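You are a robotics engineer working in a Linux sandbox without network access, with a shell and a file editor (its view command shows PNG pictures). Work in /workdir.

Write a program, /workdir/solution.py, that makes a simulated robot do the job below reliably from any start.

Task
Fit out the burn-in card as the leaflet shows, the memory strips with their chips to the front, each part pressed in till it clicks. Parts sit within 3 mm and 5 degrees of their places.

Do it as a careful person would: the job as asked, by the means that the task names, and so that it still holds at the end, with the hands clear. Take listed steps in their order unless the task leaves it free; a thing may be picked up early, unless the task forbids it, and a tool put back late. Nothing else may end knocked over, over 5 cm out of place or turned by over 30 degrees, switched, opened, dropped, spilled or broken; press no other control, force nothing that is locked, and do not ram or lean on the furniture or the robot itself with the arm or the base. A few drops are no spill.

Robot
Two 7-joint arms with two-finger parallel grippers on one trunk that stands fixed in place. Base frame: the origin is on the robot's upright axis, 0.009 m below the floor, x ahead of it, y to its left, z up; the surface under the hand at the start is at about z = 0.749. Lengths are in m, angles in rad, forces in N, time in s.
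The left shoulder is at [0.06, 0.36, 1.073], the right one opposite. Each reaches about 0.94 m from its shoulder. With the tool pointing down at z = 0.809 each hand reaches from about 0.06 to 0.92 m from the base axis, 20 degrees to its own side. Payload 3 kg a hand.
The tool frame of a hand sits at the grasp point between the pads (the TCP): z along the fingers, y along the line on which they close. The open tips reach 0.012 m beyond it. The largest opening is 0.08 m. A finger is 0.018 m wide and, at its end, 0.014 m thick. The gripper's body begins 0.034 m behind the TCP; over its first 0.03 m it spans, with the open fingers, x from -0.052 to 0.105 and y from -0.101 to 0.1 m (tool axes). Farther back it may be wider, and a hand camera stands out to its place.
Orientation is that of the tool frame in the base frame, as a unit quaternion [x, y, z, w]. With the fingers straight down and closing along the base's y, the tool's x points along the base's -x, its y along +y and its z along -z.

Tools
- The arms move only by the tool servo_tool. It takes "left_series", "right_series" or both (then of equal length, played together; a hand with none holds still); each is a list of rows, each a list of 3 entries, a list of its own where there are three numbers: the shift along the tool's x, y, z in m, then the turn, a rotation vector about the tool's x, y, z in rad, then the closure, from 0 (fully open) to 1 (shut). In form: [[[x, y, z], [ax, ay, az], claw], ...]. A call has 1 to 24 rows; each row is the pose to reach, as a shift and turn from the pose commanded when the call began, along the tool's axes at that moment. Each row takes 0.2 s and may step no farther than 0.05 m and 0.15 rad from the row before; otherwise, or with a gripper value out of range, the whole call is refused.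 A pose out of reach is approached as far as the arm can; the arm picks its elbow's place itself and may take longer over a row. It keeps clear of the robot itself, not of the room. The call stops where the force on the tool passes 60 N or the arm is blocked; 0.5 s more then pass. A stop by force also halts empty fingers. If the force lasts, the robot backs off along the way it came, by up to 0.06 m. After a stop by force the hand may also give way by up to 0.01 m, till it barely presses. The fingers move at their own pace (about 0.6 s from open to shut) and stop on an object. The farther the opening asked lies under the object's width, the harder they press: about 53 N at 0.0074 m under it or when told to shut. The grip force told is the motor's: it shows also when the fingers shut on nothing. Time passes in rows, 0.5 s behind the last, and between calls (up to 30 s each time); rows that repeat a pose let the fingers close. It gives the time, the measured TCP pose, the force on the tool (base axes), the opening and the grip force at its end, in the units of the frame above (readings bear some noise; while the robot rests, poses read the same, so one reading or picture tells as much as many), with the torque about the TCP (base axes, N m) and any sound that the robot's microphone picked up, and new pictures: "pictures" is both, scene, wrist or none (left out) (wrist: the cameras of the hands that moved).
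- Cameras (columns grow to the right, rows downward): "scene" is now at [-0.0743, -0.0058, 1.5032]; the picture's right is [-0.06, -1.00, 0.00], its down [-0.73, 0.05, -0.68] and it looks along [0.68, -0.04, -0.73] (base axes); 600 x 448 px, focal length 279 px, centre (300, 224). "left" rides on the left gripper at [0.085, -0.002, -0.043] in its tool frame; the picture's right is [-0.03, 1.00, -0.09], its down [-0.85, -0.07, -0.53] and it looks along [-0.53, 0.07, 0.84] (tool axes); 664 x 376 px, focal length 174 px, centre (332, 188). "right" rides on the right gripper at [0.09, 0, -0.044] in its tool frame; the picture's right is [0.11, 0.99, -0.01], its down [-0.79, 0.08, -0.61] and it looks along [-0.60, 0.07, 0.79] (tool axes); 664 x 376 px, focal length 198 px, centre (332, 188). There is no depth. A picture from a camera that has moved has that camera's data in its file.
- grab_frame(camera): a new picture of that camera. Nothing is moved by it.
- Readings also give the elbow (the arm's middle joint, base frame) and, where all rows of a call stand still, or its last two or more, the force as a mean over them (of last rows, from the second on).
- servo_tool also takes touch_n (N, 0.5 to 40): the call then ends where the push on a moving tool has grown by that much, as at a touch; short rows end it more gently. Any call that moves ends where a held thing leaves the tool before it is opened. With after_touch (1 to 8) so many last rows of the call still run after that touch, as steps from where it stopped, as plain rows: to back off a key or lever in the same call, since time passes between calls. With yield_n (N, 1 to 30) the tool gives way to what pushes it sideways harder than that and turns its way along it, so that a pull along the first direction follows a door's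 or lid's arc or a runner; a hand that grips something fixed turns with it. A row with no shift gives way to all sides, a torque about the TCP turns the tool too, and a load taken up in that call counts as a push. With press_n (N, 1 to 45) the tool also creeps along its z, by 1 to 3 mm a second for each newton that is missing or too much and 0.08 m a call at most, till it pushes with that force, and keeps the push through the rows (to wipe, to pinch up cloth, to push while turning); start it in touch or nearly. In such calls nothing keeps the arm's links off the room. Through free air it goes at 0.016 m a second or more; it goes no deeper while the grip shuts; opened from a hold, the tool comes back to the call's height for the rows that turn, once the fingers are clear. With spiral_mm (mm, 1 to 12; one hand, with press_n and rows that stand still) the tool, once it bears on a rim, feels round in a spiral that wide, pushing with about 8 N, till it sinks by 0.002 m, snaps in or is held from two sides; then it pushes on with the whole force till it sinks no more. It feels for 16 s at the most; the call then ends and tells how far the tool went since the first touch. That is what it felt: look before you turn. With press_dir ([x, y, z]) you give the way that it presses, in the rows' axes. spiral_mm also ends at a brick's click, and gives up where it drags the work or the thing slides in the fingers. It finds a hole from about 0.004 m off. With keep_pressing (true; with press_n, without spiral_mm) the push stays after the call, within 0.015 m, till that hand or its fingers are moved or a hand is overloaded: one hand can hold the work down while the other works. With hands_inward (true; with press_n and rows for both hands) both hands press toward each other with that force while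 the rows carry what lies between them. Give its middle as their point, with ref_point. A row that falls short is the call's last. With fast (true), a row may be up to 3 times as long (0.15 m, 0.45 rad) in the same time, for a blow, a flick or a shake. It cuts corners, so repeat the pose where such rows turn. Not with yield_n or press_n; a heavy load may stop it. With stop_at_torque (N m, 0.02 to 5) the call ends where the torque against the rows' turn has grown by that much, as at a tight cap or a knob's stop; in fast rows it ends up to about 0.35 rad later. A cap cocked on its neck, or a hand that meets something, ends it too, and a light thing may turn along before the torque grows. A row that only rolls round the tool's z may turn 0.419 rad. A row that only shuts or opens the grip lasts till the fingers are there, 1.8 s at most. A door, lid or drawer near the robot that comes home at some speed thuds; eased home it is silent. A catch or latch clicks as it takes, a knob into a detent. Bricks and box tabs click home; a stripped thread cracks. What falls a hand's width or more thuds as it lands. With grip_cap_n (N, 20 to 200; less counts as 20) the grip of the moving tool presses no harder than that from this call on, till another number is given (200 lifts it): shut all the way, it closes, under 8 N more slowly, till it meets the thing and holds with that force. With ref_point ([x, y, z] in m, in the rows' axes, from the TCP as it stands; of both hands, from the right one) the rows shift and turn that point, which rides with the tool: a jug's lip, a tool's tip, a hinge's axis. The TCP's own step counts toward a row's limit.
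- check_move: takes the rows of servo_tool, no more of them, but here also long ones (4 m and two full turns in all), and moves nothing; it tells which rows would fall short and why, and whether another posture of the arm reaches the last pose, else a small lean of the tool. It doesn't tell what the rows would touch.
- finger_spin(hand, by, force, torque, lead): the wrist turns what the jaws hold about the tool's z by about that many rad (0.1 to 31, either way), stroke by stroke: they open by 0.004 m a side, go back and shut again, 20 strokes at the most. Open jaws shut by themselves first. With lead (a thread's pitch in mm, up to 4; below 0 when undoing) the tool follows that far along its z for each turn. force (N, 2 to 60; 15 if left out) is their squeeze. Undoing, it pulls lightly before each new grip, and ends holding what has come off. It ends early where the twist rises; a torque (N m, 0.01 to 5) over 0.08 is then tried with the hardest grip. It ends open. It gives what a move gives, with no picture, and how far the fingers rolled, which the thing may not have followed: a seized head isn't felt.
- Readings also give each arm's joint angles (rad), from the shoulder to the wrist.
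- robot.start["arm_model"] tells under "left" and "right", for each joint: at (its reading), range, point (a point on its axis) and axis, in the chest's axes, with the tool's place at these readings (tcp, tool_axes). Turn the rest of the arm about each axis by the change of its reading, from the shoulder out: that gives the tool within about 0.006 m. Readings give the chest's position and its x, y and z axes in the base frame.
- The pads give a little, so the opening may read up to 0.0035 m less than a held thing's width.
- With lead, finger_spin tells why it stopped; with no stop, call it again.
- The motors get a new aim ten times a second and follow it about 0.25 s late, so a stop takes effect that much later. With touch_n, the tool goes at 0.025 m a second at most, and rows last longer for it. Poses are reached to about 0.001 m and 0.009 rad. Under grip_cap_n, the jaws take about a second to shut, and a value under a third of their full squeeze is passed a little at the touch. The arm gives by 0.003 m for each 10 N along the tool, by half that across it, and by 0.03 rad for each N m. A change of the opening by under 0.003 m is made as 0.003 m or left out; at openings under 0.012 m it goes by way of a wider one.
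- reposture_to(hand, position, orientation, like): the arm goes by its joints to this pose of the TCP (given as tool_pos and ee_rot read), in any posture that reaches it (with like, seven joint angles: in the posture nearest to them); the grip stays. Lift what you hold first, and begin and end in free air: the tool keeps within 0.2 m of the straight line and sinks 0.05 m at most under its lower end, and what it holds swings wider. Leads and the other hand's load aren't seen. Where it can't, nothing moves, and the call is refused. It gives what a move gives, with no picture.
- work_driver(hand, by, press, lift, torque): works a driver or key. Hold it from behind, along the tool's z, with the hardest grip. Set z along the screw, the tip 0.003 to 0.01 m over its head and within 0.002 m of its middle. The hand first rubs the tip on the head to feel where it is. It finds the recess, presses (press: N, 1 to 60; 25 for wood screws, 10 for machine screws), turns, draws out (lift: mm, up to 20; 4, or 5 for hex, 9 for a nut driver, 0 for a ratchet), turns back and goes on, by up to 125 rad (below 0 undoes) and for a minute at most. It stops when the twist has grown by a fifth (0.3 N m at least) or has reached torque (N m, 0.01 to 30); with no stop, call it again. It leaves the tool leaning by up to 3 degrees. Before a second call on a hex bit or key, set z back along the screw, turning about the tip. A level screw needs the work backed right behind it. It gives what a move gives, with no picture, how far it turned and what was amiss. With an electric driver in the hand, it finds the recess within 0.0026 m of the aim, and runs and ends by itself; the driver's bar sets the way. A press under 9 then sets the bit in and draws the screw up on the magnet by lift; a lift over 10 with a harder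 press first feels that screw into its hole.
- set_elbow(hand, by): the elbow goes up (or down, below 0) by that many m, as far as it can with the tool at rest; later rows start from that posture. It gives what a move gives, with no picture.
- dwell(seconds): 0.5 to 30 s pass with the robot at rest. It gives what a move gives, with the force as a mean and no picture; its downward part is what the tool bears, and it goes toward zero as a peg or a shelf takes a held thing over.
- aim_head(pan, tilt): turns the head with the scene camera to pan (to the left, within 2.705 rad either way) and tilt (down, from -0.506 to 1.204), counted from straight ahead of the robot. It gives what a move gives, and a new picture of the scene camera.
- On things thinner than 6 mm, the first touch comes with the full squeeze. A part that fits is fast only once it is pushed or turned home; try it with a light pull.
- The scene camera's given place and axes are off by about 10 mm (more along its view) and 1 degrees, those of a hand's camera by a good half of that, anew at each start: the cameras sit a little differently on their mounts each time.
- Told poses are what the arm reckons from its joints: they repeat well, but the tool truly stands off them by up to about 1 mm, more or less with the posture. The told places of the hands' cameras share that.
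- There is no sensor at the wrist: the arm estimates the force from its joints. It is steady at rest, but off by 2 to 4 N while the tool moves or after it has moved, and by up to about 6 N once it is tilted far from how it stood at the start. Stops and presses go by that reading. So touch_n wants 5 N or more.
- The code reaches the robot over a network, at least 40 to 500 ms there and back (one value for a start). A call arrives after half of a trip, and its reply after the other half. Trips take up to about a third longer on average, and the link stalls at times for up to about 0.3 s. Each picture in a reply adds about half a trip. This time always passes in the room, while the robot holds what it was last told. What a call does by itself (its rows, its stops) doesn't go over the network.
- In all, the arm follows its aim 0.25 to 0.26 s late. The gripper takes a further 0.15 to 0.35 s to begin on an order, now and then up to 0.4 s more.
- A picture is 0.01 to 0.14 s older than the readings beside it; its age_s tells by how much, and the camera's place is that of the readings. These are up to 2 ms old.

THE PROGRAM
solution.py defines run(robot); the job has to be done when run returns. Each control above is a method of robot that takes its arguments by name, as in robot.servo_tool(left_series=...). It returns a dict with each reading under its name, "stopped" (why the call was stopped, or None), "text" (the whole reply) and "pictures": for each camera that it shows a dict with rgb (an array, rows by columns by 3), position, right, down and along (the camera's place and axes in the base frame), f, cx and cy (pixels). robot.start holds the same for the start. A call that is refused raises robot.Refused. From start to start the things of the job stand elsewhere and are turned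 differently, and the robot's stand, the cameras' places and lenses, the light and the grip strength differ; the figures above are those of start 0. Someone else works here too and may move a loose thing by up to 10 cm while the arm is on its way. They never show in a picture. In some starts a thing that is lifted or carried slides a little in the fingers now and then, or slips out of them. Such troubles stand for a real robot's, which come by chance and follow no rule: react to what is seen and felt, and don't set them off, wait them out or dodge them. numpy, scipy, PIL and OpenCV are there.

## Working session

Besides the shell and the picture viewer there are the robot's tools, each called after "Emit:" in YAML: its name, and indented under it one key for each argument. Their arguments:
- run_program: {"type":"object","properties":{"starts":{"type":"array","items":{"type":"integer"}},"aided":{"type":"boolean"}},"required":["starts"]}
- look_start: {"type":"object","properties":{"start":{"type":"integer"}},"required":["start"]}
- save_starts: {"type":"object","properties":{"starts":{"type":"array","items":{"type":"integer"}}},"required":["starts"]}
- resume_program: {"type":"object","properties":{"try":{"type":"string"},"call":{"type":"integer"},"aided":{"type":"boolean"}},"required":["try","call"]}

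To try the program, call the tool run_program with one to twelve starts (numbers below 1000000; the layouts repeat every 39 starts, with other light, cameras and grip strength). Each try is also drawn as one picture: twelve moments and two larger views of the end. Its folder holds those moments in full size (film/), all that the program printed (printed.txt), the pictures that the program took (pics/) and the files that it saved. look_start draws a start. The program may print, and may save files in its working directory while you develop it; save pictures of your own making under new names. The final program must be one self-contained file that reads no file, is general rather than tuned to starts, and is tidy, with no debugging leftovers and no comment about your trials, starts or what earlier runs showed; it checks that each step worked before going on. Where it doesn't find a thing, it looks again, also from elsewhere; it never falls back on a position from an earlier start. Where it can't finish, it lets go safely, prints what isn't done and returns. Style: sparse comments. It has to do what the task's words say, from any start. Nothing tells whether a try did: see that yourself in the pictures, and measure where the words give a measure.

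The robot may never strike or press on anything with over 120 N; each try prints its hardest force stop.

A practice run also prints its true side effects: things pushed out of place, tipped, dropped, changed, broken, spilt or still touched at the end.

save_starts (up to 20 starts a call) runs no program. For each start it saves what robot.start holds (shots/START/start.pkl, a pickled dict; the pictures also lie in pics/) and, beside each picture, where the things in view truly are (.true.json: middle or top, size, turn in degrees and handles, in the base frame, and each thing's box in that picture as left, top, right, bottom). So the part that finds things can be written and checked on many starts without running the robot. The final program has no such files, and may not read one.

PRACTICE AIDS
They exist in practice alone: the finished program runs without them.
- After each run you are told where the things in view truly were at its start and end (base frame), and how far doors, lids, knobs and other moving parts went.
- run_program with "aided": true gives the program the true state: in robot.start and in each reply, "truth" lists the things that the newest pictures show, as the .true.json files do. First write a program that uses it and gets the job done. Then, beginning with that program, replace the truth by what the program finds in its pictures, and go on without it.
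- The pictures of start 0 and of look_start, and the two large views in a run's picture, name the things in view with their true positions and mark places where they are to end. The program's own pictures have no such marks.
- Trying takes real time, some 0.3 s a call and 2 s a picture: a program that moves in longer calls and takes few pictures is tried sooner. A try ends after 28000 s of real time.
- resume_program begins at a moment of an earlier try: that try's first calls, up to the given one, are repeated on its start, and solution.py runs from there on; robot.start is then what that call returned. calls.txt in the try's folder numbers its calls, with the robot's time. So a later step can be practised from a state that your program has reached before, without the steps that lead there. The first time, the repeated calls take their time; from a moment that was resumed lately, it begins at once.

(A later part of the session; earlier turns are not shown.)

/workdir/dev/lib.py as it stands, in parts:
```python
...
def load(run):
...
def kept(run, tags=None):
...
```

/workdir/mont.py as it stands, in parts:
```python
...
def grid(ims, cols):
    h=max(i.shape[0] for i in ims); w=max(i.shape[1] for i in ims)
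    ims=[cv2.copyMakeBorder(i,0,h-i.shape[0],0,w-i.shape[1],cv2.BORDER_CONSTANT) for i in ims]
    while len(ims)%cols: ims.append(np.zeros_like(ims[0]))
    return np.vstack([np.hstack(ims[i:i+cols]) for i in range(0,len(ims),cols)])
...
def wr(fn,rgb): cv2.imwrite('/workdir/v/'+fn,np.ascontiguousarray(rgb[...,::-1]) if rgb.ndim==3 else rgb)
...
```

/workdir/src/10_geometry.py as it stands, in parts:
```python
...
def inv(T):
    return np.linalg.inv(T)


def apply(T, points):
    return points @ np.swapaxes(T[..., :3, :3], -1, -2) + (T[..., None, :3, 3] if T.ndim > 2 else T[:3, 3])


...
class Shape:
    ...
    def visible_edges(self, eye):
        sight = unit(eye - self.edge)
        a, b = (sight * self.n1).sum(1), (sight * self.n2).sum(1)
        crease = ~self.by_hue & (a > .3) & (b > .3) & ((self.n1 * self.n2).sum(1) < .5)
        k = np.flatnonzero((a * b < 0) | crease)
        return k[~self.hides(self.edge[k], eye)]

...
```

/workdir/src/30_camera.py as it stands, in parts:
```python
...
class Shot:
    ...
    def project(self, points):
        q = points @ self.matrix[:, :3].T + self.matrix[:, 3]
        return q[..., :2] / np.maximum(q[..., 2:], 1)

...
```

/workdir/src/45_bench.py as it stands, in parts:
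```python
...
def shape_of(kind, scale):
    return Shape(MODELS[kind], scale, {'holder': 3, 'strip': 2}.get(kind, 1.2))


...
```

```bash
cd /workdir; grep -n "down\|closed\|pick\|^  strip\|rack\|confirm" runs/027_start46/log.txt | cut -c1-150 | head -70; cat src/40_parts.py
```

```text
33:  strip [1.5 0.9 -1.7 0. -0. 0.] 0.66 off [-1.1 -1. 0.6] yaw -0 tilt 1/0
34:  strip [0.9 0.8 -1.8 -0. -0. 0.5] 0.62 off [-0.8 -1.1 0.6] yaw -1 tilt 2/0
35:  strip [0.8 1.6 0.1 0. -0. 0.4] 0.71 off [-0.2 -0.9 0.7] yaw -1 tilt 2/0
36:  strip [0.3 1.1 0.2 -0. -0. 0.2] 0.69 off [-0.1 -0.9 0.6] yaw -0 tilt 2/0
37:  rack [660.68 244.36] 0.71
38:  pick left 2.7 w 2 tilt 0 grip [0. 0. 10.] off [-0.1 -0.9 0.6] yaw -0 tilt 2/0
39:  confirm [-0.06 0.44 -0.03 0.64] 0.6
40:  down False 0.0 [1. -1.1 3.1]
41:  closed 2.3 2.3 19.9 [0.4 -1.2 2.6]
49:  strip [-3.3 0.9 -1.7 -0. -0. 0.] 0.45 off [-8.9 4.3 0.5] yaw 180 tilt 1/0
50:  strip [-1. -0.1 -1.9 -0. -0. 0.1] 0.49 off [-7.4 3.5 0.7] yaw 180 tilt 2/0
51:  rack [667.27 240.49] 0.25
53:  pick left 5.1 w 2 tilt 10 grip [-3.3 0. 18.71] off [-8.9 4.3 0.5] yaw 180 tilt 1/0
54:  confirm [-0.48 0.13 -0.01 0.95] 0.27
55:  down False 0.0 [1.3 -0.6 2.7]
56:  closed 2.3 1.9 19.9 [1.2 0. 2.8]
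59:  track [-0.3 -0.41 0.16 -0.01] [0.69 0.69 0.69]
60:  track [0.04 0.11 0.02 -0.02] [0.68 0.68 0.69]
76:  pick right 6.6 w 29 tilt 0 grip [45. 10. 0.] off [0.2 0.6 0.4] yaw -0 tilt 90/90
77:  confirm [-0.27 0.23 0.31 -0.07] 0.84
78:  down True -3.0 [-2.1 -2.4 5.2]
79:  closed 28.6 0.0 14.8 [-0.1 -0.1 0.5]
86:  pick right 7.7 w 29 tilt 0 grip [45. 11.2 0.] off [0.8 0. 0.8] yaw -0 tilt 90/90
87:  confirm [-0.44 0.22 0.39 -0.1] 0.73
88:  down True -3.0 [-1.7 -0.4 3.9]
89:  closed 28.6 0.0 16.0 [0.2 1.5 2.]
93:  pick right 8.7 w 29 tilt 0 grip [-45. 10. 0.] off [0.3 0.1 0.5] yaw -0 tilt 90/90
94:  confirm [-0.05 0.13 0.27 -0.08] 0.83
95:  down True -3.0 [0. 0.8 5.2]
96:  closed 28.6 0.0 16.0 [-0.8 0.9 -2.4]
100:  pick right 9.0 w 29 tilt 0 grip [32. 10. 0.] off [0.5 0.2 0.6] yaw -0 tilt 90/90
101:  confirm [-0.12 0.05 0.36 -0.02] 0.76
102:  down True -3.0 [0.6 -1.3 5.]
104:  closed 28.6 9.1 1.1 [0. 2. -0.3]
108:  pick right 6.4 w 29 tilt 0 grip [45. 10. 0.] off [0.7 -0.3 0.3] yaw 0 tilt 90/90
109:  confirm [-0.33 0.21 0.25 -0.06] 0.93
110:  down True 1.3 [-0.8 1.3 0.9]
111:  closed 28.6 28.5 20.6 [-1.1 1.5 0.8]
116:  closed 2.3 2.3 19.7 [1.5 -0.1 3.9]
118:  track [0.21 0.1 -0.11 -0.] [0.71 0.71 0.72]
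119:  track [-0.06 0.09 -0. -0.01] [0.72 0.72 0.72]
128:  strip [4.9 1.5 -1.8 -0. 0. 179.3] 0.51 off [0.4 1.7 0.6] yaw 0 tilt 2/0
129:  rack [657.14 242.59] 0.35
131:  pick left 12.5 w 2 tilt 0 grip [0. 0. 19.] off [0.4 1.7 0.6] yaw 0 tilt 2/0
132:  confirm [0.59 1.15 0.02 -0.02] 0.68
133:  down False 0.0 [1.5 -0.9 2.5]
134:  closed 2.3 1.5 20.2 [1.4 -1.1 2.5]
137:  track [0.3 -0.11 -0.18 0.08] [0.48 0.48 0.49]
138:  track [0. 0.03 0.19 0.01] [0.51 0.51 0.51]
147:  strip [0.3 0.6 -3.8 -0. -0. -0.8] 0.4 off [-0. -0. 5.6] yaw -0 tilt 6/0
148:  rack [657.67 243.36] 0.78
150:  pick left 11.6 w 29 tilt 7 grip [10. 10. 0.] off [-0.2 0.7 0.] yaw -0 tilt 86/84
151:  confirm [-0.26 0.38 0.05 -0.13] 0.81
152:  down True -3.0 [0.5 1.2 7.3]
153:  closed 28.6 28.5 19.7 [1.4 -0.3 1.8]
159:  pick right 6.1 w 29 tilt 0 grip [45. 10. 0.] off [0.1 -0.4 0.6] yaw -0 tilt 90/90
160:  confirm [0.07 0.14 0.23 0.] 0.79
161:  down True 1.5 [-0.6 0.7 0.]
162:  closed 28.6 28.5 20.1 [0.6 1.4 -0.1]
167:  closed 2.3 2.3 19.8 [1.7 -1.9 2.9]
171:  track [0.21 0.35 0.06 0.08] [0.64 0.64 0.64]
172:  track [-0. 0.02 -0.06 -0.02] [0.64 0.64 0.64]


# ---------------------------------------------------------------- finding the parts

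TONES = (36, 36, 24)
FLAT, ANYHOW = (3, 3, .3, .01, .01, 2), (2, 2, 2, 8, 8, 8)
BOTH_WAYS = frame(R=turn([0 * Z, 180 * Z]))
FACES_UP = turn([[0, 0, 0], [90, 0, 0], [0, 90, 0], [180, 0, 0], [-90, 0, 0], [0, -90, 0]])


def tone_of(rgb):
    r, g, b = np.moveaxis(np.log(rgb + 14 + .25 * rgb.max(-1, keepdims=True)), -1, 0)
    bins = (r - g + 1) / .07, (g - b + 1) / .07, (np.log(rgb.mean(-1) + 14) - 2.6) / .14
    return np.ravel_multi_index([k.astype(int) for k in bins], TONES, mode='clip')


def tone_shares(tones):
    counts = np.bincount(tones.ravel(), minlength=np.prod(TONES)).reshape(TONES) / max(tones.size, 1)
    return ndimage.gaussian_filter(counts, .7).ravel().astype(np.float32)


@lru_cache
def tones_of(material):
    """How often a material shows each tone under varied dye, shade and glare."""
    random, count, colour = np.random.default_rng(0), 200000, np.array(COLOURS[material])
    dyed = np.maximum(random.normal(colour, .035 * colour + .1 * np.ptp(colour), (count, 3)), 0)
    shade = np.exp(random.uniform(*((-1.7, .6) if material in METALS else (-2.5 if material in COMMON else -1.2, .2)), (count, 1)))
    glare = random.exponential(40 if colour.max() > 150 else 15, (count, 1))
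    return tone_shares(tone_of(np.minimum(np.hypot(dyed * shade, glare), 300)))


def colour_odds(shot, materials, known, surroundings, window=np.s_[:, :]):
    """Log odds that each pixel shows each material, and neither the surroundings nor one of the known solids."""
    tones = tone_of(np.maximum((shot.smooth()[window] / 16) ** 2 - 8, 0))
    covers = {material: np.zeros_like(shot.open) for material in ['board', *(material for material, _ in known)]}
    for material, points in known:
        shot.paint(covers['board'], points, 0)
        shot.paint(covers[material], points, 1)
    unknown = cv2.erode(sum(covers.values()), None)[window] == 0
    usual = tone_shares(tones[surroundings[window] > 0])[tones] * np.where(unknown, 1, .1) + 2e-5
    for material in covers.keys() - METALS:
        usual += cv2.dilate(covers[material], None)[window] * tones_of(material)[tones]
    odds = []
    for material in materials:
        own = tones_of(material)[tones]
        least = .7 if material in METALS else np.clip(own / 1e-3, .1, 1) if material in COMMON else .1
        odds.append(np.log(np.clip(own / usual, least, 10)))
    return np.array(odds) * shot.open[window]


def edge_field(image):
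    """The strength (up to 1) and doubled direction of the edge at each pixel."""
    dx, dy = np.atleast_3d(cv2.Sobel(image, -1, 1, 0), cv2.Sobel(image, -1, 0, 1))
    xx, xy, yy = (dx * dx).sum(2), (dx * dy).sum(2), (dy * dy).sum(2)
    return np.dstack([yy - xx, -2 * xy]) / (xx + yy + 3000)[..., None]


def doubled(directions):
    du, dv = np.moveaxis(unit(directions), -1, 0)
    return np.stack([du * du - dv * dv, 2 * du * dv], -1)


@lru_cache(8)
def new_edges(shot, scene):
    """The shot's edge field without the edges of the known scene."""
    field = edge_field(shot.smooth()) * shot.open[..., None]
    if scene:
        k, expected = scene.visible_edges(shot.eye), np.zeros_like(field)
        marks = shot.project(scene.edge[k] + scene.along[k] * np.linspace(-.5, .5, 9)[:, None, None] * scene.spacing)
        u, v = np.moveaxis(np.clip(marks + .5, 0, np.subtract(shot.open.shape[::-1], 1)).astype(int), -1, 0)
        expected[v, u] = doubled(marks[-1] - marks[0])
        field[(unit(field) * unit(cv2.blur(expected, (3, 3)))).sum(2) > .85] *= .2
    return field


class Evidence:
    """Rates poses of a shape near a place by the colours and edges that the known scene doesn't account for."""

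    def __init__(self, shots, shape, place, scene=None):
        self.shape, self.views = shape, []
        radius = norm(shape.corners, axis=1).max() + 45
        for shot in shots:
            if not shot.sees(place + 25 * CORNERS).any():
                continue
            outline = shot.project(place + CORNERS * [radius, radius, 25])
            low, high = np.clip([outline.min(0), outline.max(0)], 0, shot.open.shape[::-1]).astype(int)
            window = np.s_[low[1]:high[1], low[0]:high[0]]
            surroundings = shot.open.copy()
            shot.paint(surroundings, place + rod(0, 0, -5, 15, radius - 42), 0)
            odds = colour_odds(shot, shape.materials, scene.solids if scene else (), surroundings, window)
            matrix = shot.matrix - np.outer([*low, 0], shot.matrix[2])
            self.views.append((shot.eye, matrix, odds, new_edges(shot, scene)[window]))

    @lru_cache(4)
    def blurred(self, blur):
        return [(cv2.GaussianBlur(np.vstack(odds), (0, 0), blur), cv2.GaussianBlur(field, (0, 0), blur))
                for _, _, odds, field in self.views]

    def rate(self, poses, blur):
        """Sums the colour odds over the faces and the agreement along the edges, as a mean over the views."""
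        faces, materials, areas, edges, along, lengths = self.shape.aspects
        points = np.c_[np.vstack([faces, edges, along]), np.arange(len(faces) + 2 * len(edges)) < len(faces) + len(edges)]
        colours = outlines = np.zeros(len(poses))
        for (eye, matrix, odds, _), (stack, field) in zip(self.views, self.blurred(blur)):
            sight = (np.einsum('ni,nij->nj', eye - poses[:, :3, 3], poses[:, :3, :3]) @ SIGHTS.T).argmax(1)
            q = np.swapaxes(matrix @ poses, 0, 1).astype(np.float32) @ points.T.astype(np.float32)
            f, e, a = np.split(q, [len(faces), len(faces) + len(edges)], 2)
            rows = np.clip(f[1] / f[2], 0, odds.shape[1] - 1) + (materials * odds.shape[1]).astype(np.float32)
            colours = colours + (cv2.remap(stack, f[0] / f[2], rows, cv2.INTER_LINEAR) * areas[sight]).sum(1)
            uv = e[:2] / e[2]
            du, dv = a[:2] - uv * a[2]
            c, s = cv2.split(cv2.remap(field, *uv, cv2.INTER_LINEAR))
            found = (c * (du * du - dv * dv) + 2 * s * du * dv) / (du * du + dv * dv + 1)
            outlines = outlines + ((found - .15) * lengths[sight]).sum(1)
        return (colours + 8 * outlines) / max(len(self.views), 1)


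def search_poses(evidence, seeds, spread, table=0, axes=np.eye(3), free=1):
    """Climbs from the seeds along the free axes, dropping the worse ones; gives the best distinct poses."""
    random, size = np.random.default_rng(0), np.ptp(evidence.shape.corners, axis=0)
    steps = np.r_[1, 1, 1, [160 / norm(size)] * 3] * free * np.kron(np.eye(2), axes)
    corners = evidence.shape.corners[ConvexHull(evidence.shape.corners).vertices]
    scores = np.concatenate([evidence.rate(seeds[k:k + 1000], 2) for k in range(0, len(seeds), 1000)])
    seeds = seeds[np.argsort(-scores)[:200]]
    for keep, children, strides, blur in ((60, 6, (spread, spread / 2, 2, 2), 2), (24, 14, (2, 2, 1.5, 1.5), 1.4),
                                          (5, 24, (1.2, 1, .8, .6, .4, .3), .7)):
        for stride in strides:
            moves = random.normal(0, stride, (len(seeds) * children, 7))
            moves[::children] = 0
            tries = nudged(np.repeat(seeds, children, 0), moves[:, :6] @ steps.T)
            tries = tries @ frame(R=turn(moves[:, 6:] * X * np.min(free) * 80 / norm(size[1:])))
            sunk = np.maximum(table - 1.5 - (tries[:, 2, :3] @ corners.T).min(1) - tries[:, 2, 3], 0)
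            scores = (evidence.rate(tries, blur) - 40 * sunk).reshape(len(seeds), children)
            seeds = tries[np.arange(len(seeds)) * children + scores.argmax(1)]
        ranked, kept = seeds[np.argsort(-scores.max(1))], []
        while len(ranked) and len(kept) < keep:
            kept.append(ranked[0])
            alike = (ranked[:, :3, 2] @ ranked[0, :3, 2] > .96) & (abs(ranked[:, :3, 0] @ ranked[0, :3, 0]) > .96)
            ranked = ranked[~alike | (norm(ranked[:, :3, 3] - ranked[0, :3, 3], axis=1) > 2.5)]
        seeds = np.array(kept)
    return seeds


def levelled(shape, T):
    """The pose turned so that the shape lies on the nearest side on which it can rest."""
    normals = shape.resting_sides @ T[:3, :3].T
    return nudged(T, np.r_[0, 0, 0, swing(normals[normals[:, 2].argmin()], -Z)])


def best_fit(shots, evidence, poses, spread, axes=np.eye(3)):
    """Fits the poses to the edges, then shakes the best one out of any false hold."""
    fits = [fit_edges(shots, evidence.shape, T, spread, axes) for T in poses]
    ratings = evidence.rate(np.array([T for T, _ in fits]), .7)
    best = fits[np.argmax(ratings / (abs(ratings).max() + 1) + [share for _, share in fits])]
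    for shake in np.random.default_rng(0).normal(0, .6, (10, 6)) * np.minimum(spread, 3) @ np.kron(np.eye(2), axes).T:
        if .3 < best[1] < .72:
            fit = fit_edges(shots, evidence.shape, nudged(best[0], shake), spread, axes)
            best = max(best, fit, key=lambda each: each[1])
    return best


def resting_poses(shape, place, faces, offsets, pitch):
    rests = frame(np.outer(-(faces[:, 2] @ shape.corners.T).min(1), Z), faces)
    yaws = frame(place, turn(np.outer(range(0, 360, pitch), Z)))
    return (yaws[:, None, None] @ frame(list(itertools.product(*offsets)))[:, None] @ rests).reshape(-1, 4, 4)


def long_edges(shots, place, table, scene):
    """Yields the two ends of straight edges near the place that aren't the scene's, the clearest first."""
    fields = [cv2.blur(new_edges(shot, scene) * cv2.dilate(greenness(shot), None)[..., None], (3, 3)) for shot in shots]
    heights, lines = table + np.array(list(itertools.product(np.arange(0, 76, 1.5), repeat=2))), []
    for shot in shots[::2]:
        r, g, b = cv2.split(shot.smooth())
        for channel in (g, 128 + 1.5 * (g - b)):
            segments = cv2.createLineSegmentDetector().detect(np.clip(channel, 0, 255).astype(np.uint8))[0].reshape(-1, 2, 2)
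            for segment in segments[norm(segments[:, 0] - segments[:, 1], axis=1) > 30]:
                rays = np.c_[segment, [1, 1]] @ inv(shot.matrix[:, :3]).T
                ends = shot.eye + ((heights - shot.eye[2]) / np.minimum(rays[:, 2], -.01))[..., None] * rays
                spans = ends[:, 1] - ends[:, 0]
                ends = ends[(abs(unit(spans)[:, 2]) < .6) & (norm(spans, axis=1) < 145) & (norm(ends.mean(1) - place, axis=1) < 110)]
                if len(ends):
                    tracks = [other.project(np.linspace([1, 0], [0, 1], 16) @ ends) for other in shots]
                    scores = sum(sample(field, uv).mean(1) * doubled(uv[:, -1] - uv[:, 0]) for field, uv in zip(fields, tracks)).sum(1)
                    best = ends[scores.argmax()]
                    lines.append((scores.max() * norm(best[1] - best[0]) ** .5, best))
    ranked = np.array([ends for _, ends in sorted(lines, key=lambda line: -line[0])])
    while len(ranked):
        a, b = ranked[0]
        yield a, b
        ranked = ranked[norm(np.cross(ranked - a, unit(b - a)), axis=2).max(1) > 2.5]


def poses_along(shape, a, b):
    """Poses of a strip in which one of its long edges runs through a and b."""
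    half = shape.corners.max(0)
    spare = max(half[0] - norm(b - a) / 2, 0)
    slides = np.linspace(-X, X, int(spare / 8) + 1) * spare
    hinges = frame((a + b) / 2, turn(swing(X, b - a))) @ frame(slides[:, None], turn(np.outer(range(0, 360, 12), X)))
    return (hinges[:, :, None] @ frame(half[2] * Z, turn([0 * X, 180 * X, 180 * Y, 180 * Z]))).reshape(-1, 4, 4)


def stray_strips(shots, evidence, place, table, scene):
    """The likeliest poses of a strip that lies or leans anyhow near the place."""
    def is_clear(T):
        points = apply(T, shape.aspects[0][::2])
        return ((scene.depth(points) > leeway).any(1) | (points[:, 2] < table - 2)).mean() < .25

    shape, poses = evidence.shape, [frame(place)]
    leeway = [-3 if material == 'green' else 1 for material, _ in scene.solids]
    for ends in itertools.islice(long_edges(shots, place, table, scene), 30):
        seeds = poses_along(shape, *ends)
        poses += itertools.islice(filter(is_clear, seeds[np.argsort(-evidence.rate(seeds, 1.4))[:40]]), 3)
    poses = np.array(poses)[np.argsort(-evidence.rate(np.array(poses), 1.4))[:45]]
    fits = [fit_edges(shots[::2], shape, T, ANYHOW, reaches=(3, 2, 1.2)) for T in poses]
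    fits.sort(key=lambda fit: fit[1] + evidence.rate(fit[0][None], .7)[0] / 8000 + is_clear(fit[0]))
    return [T for T, _ in fits[-2:]]


def locate(shots, shape, place, table, scene):
    """The likeliest pose of a part lying near the place, and the share of its edges that agree."""
    evidence = Evidence(shots[::2], shape, place, scene)
    if np.ptp(shape.corners) > 100:
        poses = stray_strips(shots, evidence, place, table, scene)
    else:
        poses = search_poses(evidence, resting_poses(shape, place, FACES_UP, ((-6, 0, 6), (-6, 0, 6), (-4, 2, 10)), 15), 4, table)
    T, share = best_fit(shots, evidence, poses, ANYHOW)
    rest, rest_share = best_fit(shots, evidence, [levelled(shape, T)], [2, 2, 2, .01, .01, 8])
    return (rest, rest_share) if rest_share > share - .05 and norm(difference(rest, T)[3:]) < 15 else (T, share)


def locate_holder(shots, shape, place, table):
    seeds = resting_poses(shape, [*place[:2], table], FACES_UP[:1], (range(-30, 31, 10), range(-30, 31, 10), [0]), 6)
    evidence = Evidence(shots[::2], shape, place)
    T = search_poses(evidence, seeds, 4, free=[1, 1, 0, 0, 0, 1])[0]
    return max((fit_edges(shots, shape, T @ way, FLAT) for way in BOTH_WAYS), key=lambda fit: fit[1])


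def stripes(grey):
    fine = 12 * (cv2.GaussianBlur(grey, (0, 0), .5) - cv2.GaussianBlur(grey, (0, 0), .9))
    order = norm(cv2.GaussianBlur(edge_field(fine[..., None]), (0, 0), 1.5), axis=2)
    return 5 * cv2.morphologyEx(order, cv2.MORPH_OPEN, np.ones((12, 12))) ** 2


def likely_places(shots, kind, middle, reach, known):
    """Places within reach where the kind's colour, or the heat sink's fins, stand out; the best first."""
    material, cell = MODELS[kind][0][0], 2.5
    size = {'holder': 55, 'strip': 40, 'fuse': 4}.get(kind, 7) / cell
    levels, half = (5, 14, 22, 30), int(reach / cell)
    sums = np.zeros((len(levels), 2 * half + 1, 2 * half + 1, 2), np.float32)
    for shot in shots:
        v, u = np.indices(shot.open.shape)
        steepness = np.maximum(-np.dstack([u, v, shot.open]) @ inv(shot.matrix[:, :3])[2], 0)
        weight = np.minimum(220 * steepness / (shot.eye[2] - middle[2]), 1.2) ** 4 * shot.open
        look = shot.smooth()[..., 1] if kind == 'sink' else np.maximum(colour_odds(shot, [material], known, shot.open)[0], -.5)
        image = np.dstack([look, weight]).astype(np.float32)
        for total, level in zip(sums, levels):
            value, weight = cv2.split(shot.flatten(image, frame(middle + level * Z), cell / 2, [2 * half] * 2))
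            total += cv2.pyrDown(np.dstack([(stripes(value) if kind == 'sink' else value) * weight, weight]))
    means = sums[..., 0] / (sums[..., 1] + .3)
    scores = np.max([cv2.GaussianBlur(mean, (0, 0), size) - cv2.GaussianBlur(mean, (0, 0), 2.5 * size) for mean in means], 0)
    v, u = np.nonzero((scores == ndimage.maximum_filter(scores, 17)) & (scores > .03) & (means.max(0) > -.3))
    offsets = np.c_[u - half, v - half, 0 * u + 5] * cell
    return middle + offsets[np.argsort(-scores[v, u] / (1 + (norm(offsets, axis=1) / (.7 * reach)) ** 4))]


def greenness(shot):
    r, g, b = cv2.split(shot.smooth())
    return np.clip((g - np.maximum(r, b)) / 8, 0, 1)


def standing_strips(shots, place, table, scale):
    """The poses of the upright strips near the place, found by their bright top edges."""
    greens, lines, strips = [greenness(shot) for shot in shots], [], []
    ridges = [green * np.minimum(.3 + cv2.morphologyEx(green * shot.smooth()[..., 1], cv2.MORPH_TOPHAT, np.ones((5, 5))) / 25, 1)
              for shot, green in zip(shots, greens)]
    for level in range(29, 54, 2):
        middle = np.r_[place[:2], table + level]
        total, count = cv2.split(sum(shot.flatten(np.dstack([ridge * shot.open, shot.open]), frame(middle), 1, (140, 140))
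                                     for shot, ridge in zip(shots, ridges)))
        mean = total / np.maximum(count, .6 * len(shots))
        for yaw in np.arange(0, 180, .75):
            rows = cv2.warpAffine(mean, cv2.getRotationMatrix2D((140, 140), yaw, 1), mean.shape)
            rows = cv2.blur(rows, (2 * int(67 * scale) + 1, 1), borderType=cv2.BORDER_CONSTANT)
            lines += [(rows[v].max(), frame(middle, turn(Z * yaw)) @ frame([rows[v].argmax() - 140, v - 140, -14 * scale]))
                      for v in np.flatnonzero(rows.max(1) > .65)]
    chips = np.array([(x, 0, z) for x in CHIPS for z in (2, 5)]) * scale
    for _, T in sorted(lines, key=lambda line: -line[0]):
        if all(abs((T - other)[:3, 3] @ other[:3, 1]) > 12 for other in strips):
            sides = [(unit(shot.eye - T[:3, 3]) @ T[:3, 1], sample(green, shot.project(apply(T, chips))[None]).mean())
                     for shot, green in zip(shots, greens)]
            vote = sum(side ** 3 * (green - .4) for side, green in sides)
            strips.append(T @ frame(R=turn(Z * 180 * (vote < 0))))
    return strips


def refine_strips(shots, shape, strips, racked):
    """Fits the upright strips, either way round, to shots of their two sides; racked is their height in the rack."""
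    fits = []
    for T in strips:
        nearer = [[apply(other, shape.corners) for other in strips
                   if (other - T)[:3, 3] @ T[:3, 1] * ((shot.eye - T[:3, 3]) @ T[:3, 1]) > 0] for shot in shots]
        views = [shot.without(solids + [apply(T, box(0, 0, -18, -8, 140, 3))]) for shot, solids in zip(shots, nearer)]
        rises, spread = ([racked - T[2, 3]], [2, 2, .05, .5, .05, 1]) if abs(racked - T[2, 3]) < 5.5 else ([-2, 0, 2], [2] * 6)
        starts = T @ frame(list(itertools.product([0], (-1, 0, 1), rises)))[:, None] @ BOTH_WAYS
        T, share = best_fit(views, Evidence(views, shape, T[:3, 3]), starts.reshape(-1, 4, 4), spread, T[:3, :3])
        fits.append((nudged(T @ frame(4 * Z), np.r_[0, 0, 0, swing(T[:3, 2], Z)]) @ frame(-4 * Z), share))
    return fits


def locate_rack(shots, shape, strips, table, scale):
    """The pose of the rack, taking it that one of the strips stands in it, and the share of its edges that agree."""
    views = [shot.without([apply(T, box(0, 0, -15, 15, 133, 1)) for T in strips]) for shot in shots]
    starts = [frame([*T[:2, 3], table], turn(Z * heading(T[:3, 0]))) @ frame((y * scale + .7) * Y) for T in strips for y in RACK_SLOTS]
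    return max((fit_edges(views, shape, T, FLAT, reaches=(3, 2, 1.2)) for T in starts), key=lambda fit: fit[1])


def change(before, after):
    """The share of the view in which the mat got covered between two shots from one place."""
    differs = (abs(np.log(before.smooth() / after.smooth())).max(2) > .1) * before.bare * after.open
    return cv2.morphologyEx(differs, cv2.MORPH_OPEN, np.ones((11, 11))).mean()


def locate_held(shots, shape, poses, mismatch, play):
    """A part's pose in the tool frame, from the other hand's shots, which share a shift of about the mismatch.

    It may have slid from one of the poses, and turned between the pads by up to the play."""
    def residuals(x):
        for shot in shots:
            shot.correct(shot.camera.error + np.r_[x[6:], 0, 0, 0])
        return misses(shots, matches, nudged(T, x))

    slides = itertools.product(range(-6, 7, 3), [0], range(-6, 13, 3), [0], range(-play, play + 1, 8), [0])
    slides, spread = nudged(np.eye(4), np.array(list(slides))), [2, 1, 2, 1, .3 + play / 10, 1]
    evidence = Evidence(shots, shape, poses[0][:3, 3])
    found = search_poses(evidence, np.vstack([slides @ T for T in poses]), 1.5, free=[1, .2, 1, 0, play / 48, 0])
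    T, _ = best_fit(shots, evidence, [*poses, *found], spread)
    x = np.zeros(9)
    for reach in (4, 3, 2, 1.5, 1.2):
        matches = [match_edges(shot, shape, nudged(T, x), reach) for shot in shots]
        x, _ = solve(residuals, x, 0, spread + [mismatch] * 3, reach / 4)
        errors = residuals(x)
    return nudged(T, x), agreement(errors * .7, matches)
```

```bash
cd /workdir; cat dev/q.py; cat > dev/qq.py <<'E'
import pickle,sys,numpy as np,glob
np.set_printoptions(suppress=True, precision=1, linewidth=200)
r=sorted(glob.glob(f'/workdir/runs/*_start{sys.argv[1]}'))[-1] if sys.argv[1].isdigit() else '/workdir/runs/'+sys.argv[1]
Q=pickle.load(open(r+'/q.pkl','rb')); a,b=int(sys.argv[3]),int(sys.argv[4]); k=3 if sys.argv[2]=='r' else 4
for q in Q:
    if a<=q[1]<=b: v=q[k]; print(q[0],q[1],round(q[2],1),v[10:13]*1000,'open',round(v[17]*1000,1),v[18:21])
E
python3 dev/qq.py 46 r 77 79; python3 dev/qq.py 46 r 101 104;  python3 dev/qq.py 46 r 109 111; grep "^cal" runs/027_start46/log.txt
```

```text
import pickle,sys,glob,numpy as np
import cv2
r=sorted(glob.glob(f'/workdir/runs/*_start{sys.argv[1]}'))[-1]
Q=pickle.load(open(r+'/q.pkl','rb')); t=np.array([q[2] for q in Q])
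im=np.full((640,1500,3),255,np.uint8)
cols=[(0,0,255),(0,160,0),(255,0,0),(0,0,0),(0,180,220),(200,0,200),(190,190,190)]
for a in (0,1):
    J=np.array([q[3+a] for q in Q])
    for v in range(-3,4): cv2.line(im,(0,160+320*a-v*50),(1500,160+320*a-v*50),(225,)*3 if v else (120,)*3)
    for k in (6,0,1,2,3,4,5): cv2.polylines(im,[np.c_[t/t[-1]*1500,160+320*a-J[:,k]*50].astype(np.int32)],False,cols[k],1,cv2.LINE_AA)
for s in range(0,int(t[-1]),200): cv2.putText(im,str(s),(int(s/t[-1]*1500),325),0,.4,(0,0,0))
cv2.imwrite('/workdir/v/a.png',im)
430 77 652.9 [561.   47.5 793.1] open 35.3 [-0.9  0.8 -1.2]
431 77 655.1 [560.8  48.  762.7] open 35.3 [-0.3 -0.6  0.2]
432 77 658.0 [561.2  48.  747.9] open 35.3 [-2.1 -2.4  5.2]
433 78 659.0 [560.9  48.  749.9] open 35.3 [-0.2 -0.5 -1.1]
434 78 660.4 [561.1  47.9 750.4] open 0.0 [-0.1 -0.1  0.5]
435 79 661.7 [560.9  47.7 750.3] open 35.7 [0.5 0.2 0.6]
436 79 663.5 [560.6  47.8 790.2] open 36.1 [ 0.1  0.9 -0.6]
529 101 813.3 [550.4  55.6 793. ] open 36.1 [-0.1  0.4  0.9]
530 101 815.5 [549.7  56.  763.2] open 36.1 [-1.8  0.2  0.8]
531 101 818.5 [550.8  56.  747.6] open 36.1 [ 0.6 -1.3  5. ]
532 102 819.4 [549.7  55.7 749.6] open 36.1 [-0.2 -1.  -0.5]
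533 102 820.5 [550.3  56.7 750. ] open 9.1 [ 0.   2.  -0.3]
534 104 821.6 [549.9  56.3 750.4] open 36.1 [-1.  -0.3 -0.7]
535 104 823.4 [549.8  55.7 790.5] open 36.1 [-1.2 -0.2 -1.3]
562 109 865.8 [539.4  20.2 791.8] open 36.1 [-0.8 -0.8 -0.4]
563 109 868.0 [539.9  20.6 762.1] open 36.1 [-1.4  1.4  0.5]
564 109 871.0 [539.4  21.5 747.9] open 36.1 [-0.2  0.6  0.7]
565 109 872.4 [539.6  21.4 747.9] open 36.1 [-0.6  2.   1.1]
566 109 873.8 [539.7  21.4 747.9] open 36.1 [-0.9  2.   1.2]
567 109 875.2 [539.7  21.4 747.9] open 36.1 [-0.8  1.3  0.9]
568 110 876.2 [539.9  20.1 748.1] open 36.1 [-1.   1.3  0.9]
569 110 877.6 [539.9  20.1 748. ] open 28.5 [-1.1  1.5  0.8]
570 111 879.5 [539.7  20.3 770.6] open 28.5 [0.3 0.1 0.2]
cal right 10 [710. 46.7 748.68] 0.9524 0.77 [-5.72 -1.25 7.74 -0.18 -0.16 -0.3]
cal left 10 [710.07 46.39 749.41] 0.953 0.71 [-0.88 -0.92 -10.55 -0.06 0.95 -0.05]
```

```bash
cd /workdir/dev; cat > t.py <<'E'
from lib import *
scale,K=kept(46,['look','strips'])
K=[k for k in K if not isinstance(k[1],str) or k[1]=='strip']
sh=shape_of('strip',scale)
for i,k in enumerate(K): print(i, k[1] if isinstance(k[1],str) else len(k[1]), k[2] if isinstance(k[1],str) else [T[:3,3].round() for T in k[1]])
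look,st=K[2],K[3]
ims=[]
for s in look[0][::2]+st[0][:2]:
    im=s.rgb.copy()
    for T in st[1]:
        for q in s.project(apply(T,sh.edge[sh.visible_edges(apply(inv(T),s.eye))])): cv2.circle(im,(int(q[0]),int(q[1])),0,(255,0,255),-1)
    ims.append(im[:,82:582])
wr('a',grid(ims,3))
E
python3 t.py; sed -n 1,30p ../mont.py
```

```text
0 strip [666.08 247.5  747.38]
1 4 [array([655., 234., 757.]), array([665., 254., 757.]), array([674., 274., 755.]), array([645., 212., 755.])]
2 strip [706.29 142.43 753.98]
3 2 [array([662., 231., 757.]), array([672., 251., 757.])]
4 strip [527.73  79.51 740.53]
5 strip [527.73  79.51 740.53]
6 strip [527.73  79.51 740.53]
7 strip [527.73  79.51 740.53]
8 strip [527.73  79.51 740.53]
9 strip [706.29 142.43 753.98]
10 1 [array([667., 251., 757.])]
11 strip [671.08 250.   747.38]
12 1 [array([671., 272., 759.])]
13 strip [528.13  79.36 740.53]
import cv2, numpy as np, pickle, sys, glob
def last_run(k=-1): return sorted(glob.glob('/workdir/runs/*'))[k]
def grid(ims, cols):
    h=max(i.shape[0] for i in ims); w=max(i.shape[1] for i in ims)
    ims=[cv2.copyMakeBorder(i,0,h-i.shape[0],0,w-i.shape[1],cv2.BORDER_CONSTANT) for i in ims]
    while len(ims)%cols: ims.append(np.zeros_like(ims[0]))
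    return np.vstack([np.hstack(ims[i:i+cols]) for i in range(0,len(ims),cols)])
def up(im,s): return cv2.resize(np.ascontiguousarray(im),None,fx=s,fy=s,interpolation=cv2.INTER_CUBIC)
def wr(fn,rgb): cv2.imwrite('/workdir/v/'+fn,np.ascontiguousarray(rgb[...,::-1]) if rgb.ndim==3 else rgb)
def pics(run): return [r['pictures'][c] for n,c,r in pickle.load(open(run+'/log.pkl','rb'))]Traceback (most recent call last):
  File "/workdir/dev/t.py", line 13, in <module>
    wr('a',grid(ims,3))
    ~~^^^^^^^^^^^^^^^^^
  File "/workdir/mont.py", line 9, in wr
    def wr(fn,rgb): cv2.imwrite('/workdir/v/'+fn,np.ascontiguousarray(rgb[...,::-1]) if rgb.ndim==3 else rgb)
                    ~~~~~~~~~~~^^^^^^^^^^^^^^^^^^^^^^^^^^^^^^^^^^^^^^^^^^^^^^^^^^^^^^^^^^^^^^^^^^^^^^^^^^^^^^
cv2.error: OpenCV(4.12.0) /io/opencv/modules/imgcodecs/src/loadsave.cpp:1051: error: (-2:Unspecified error) could not find a writer for the specified extension in function 'imwrite_'
```

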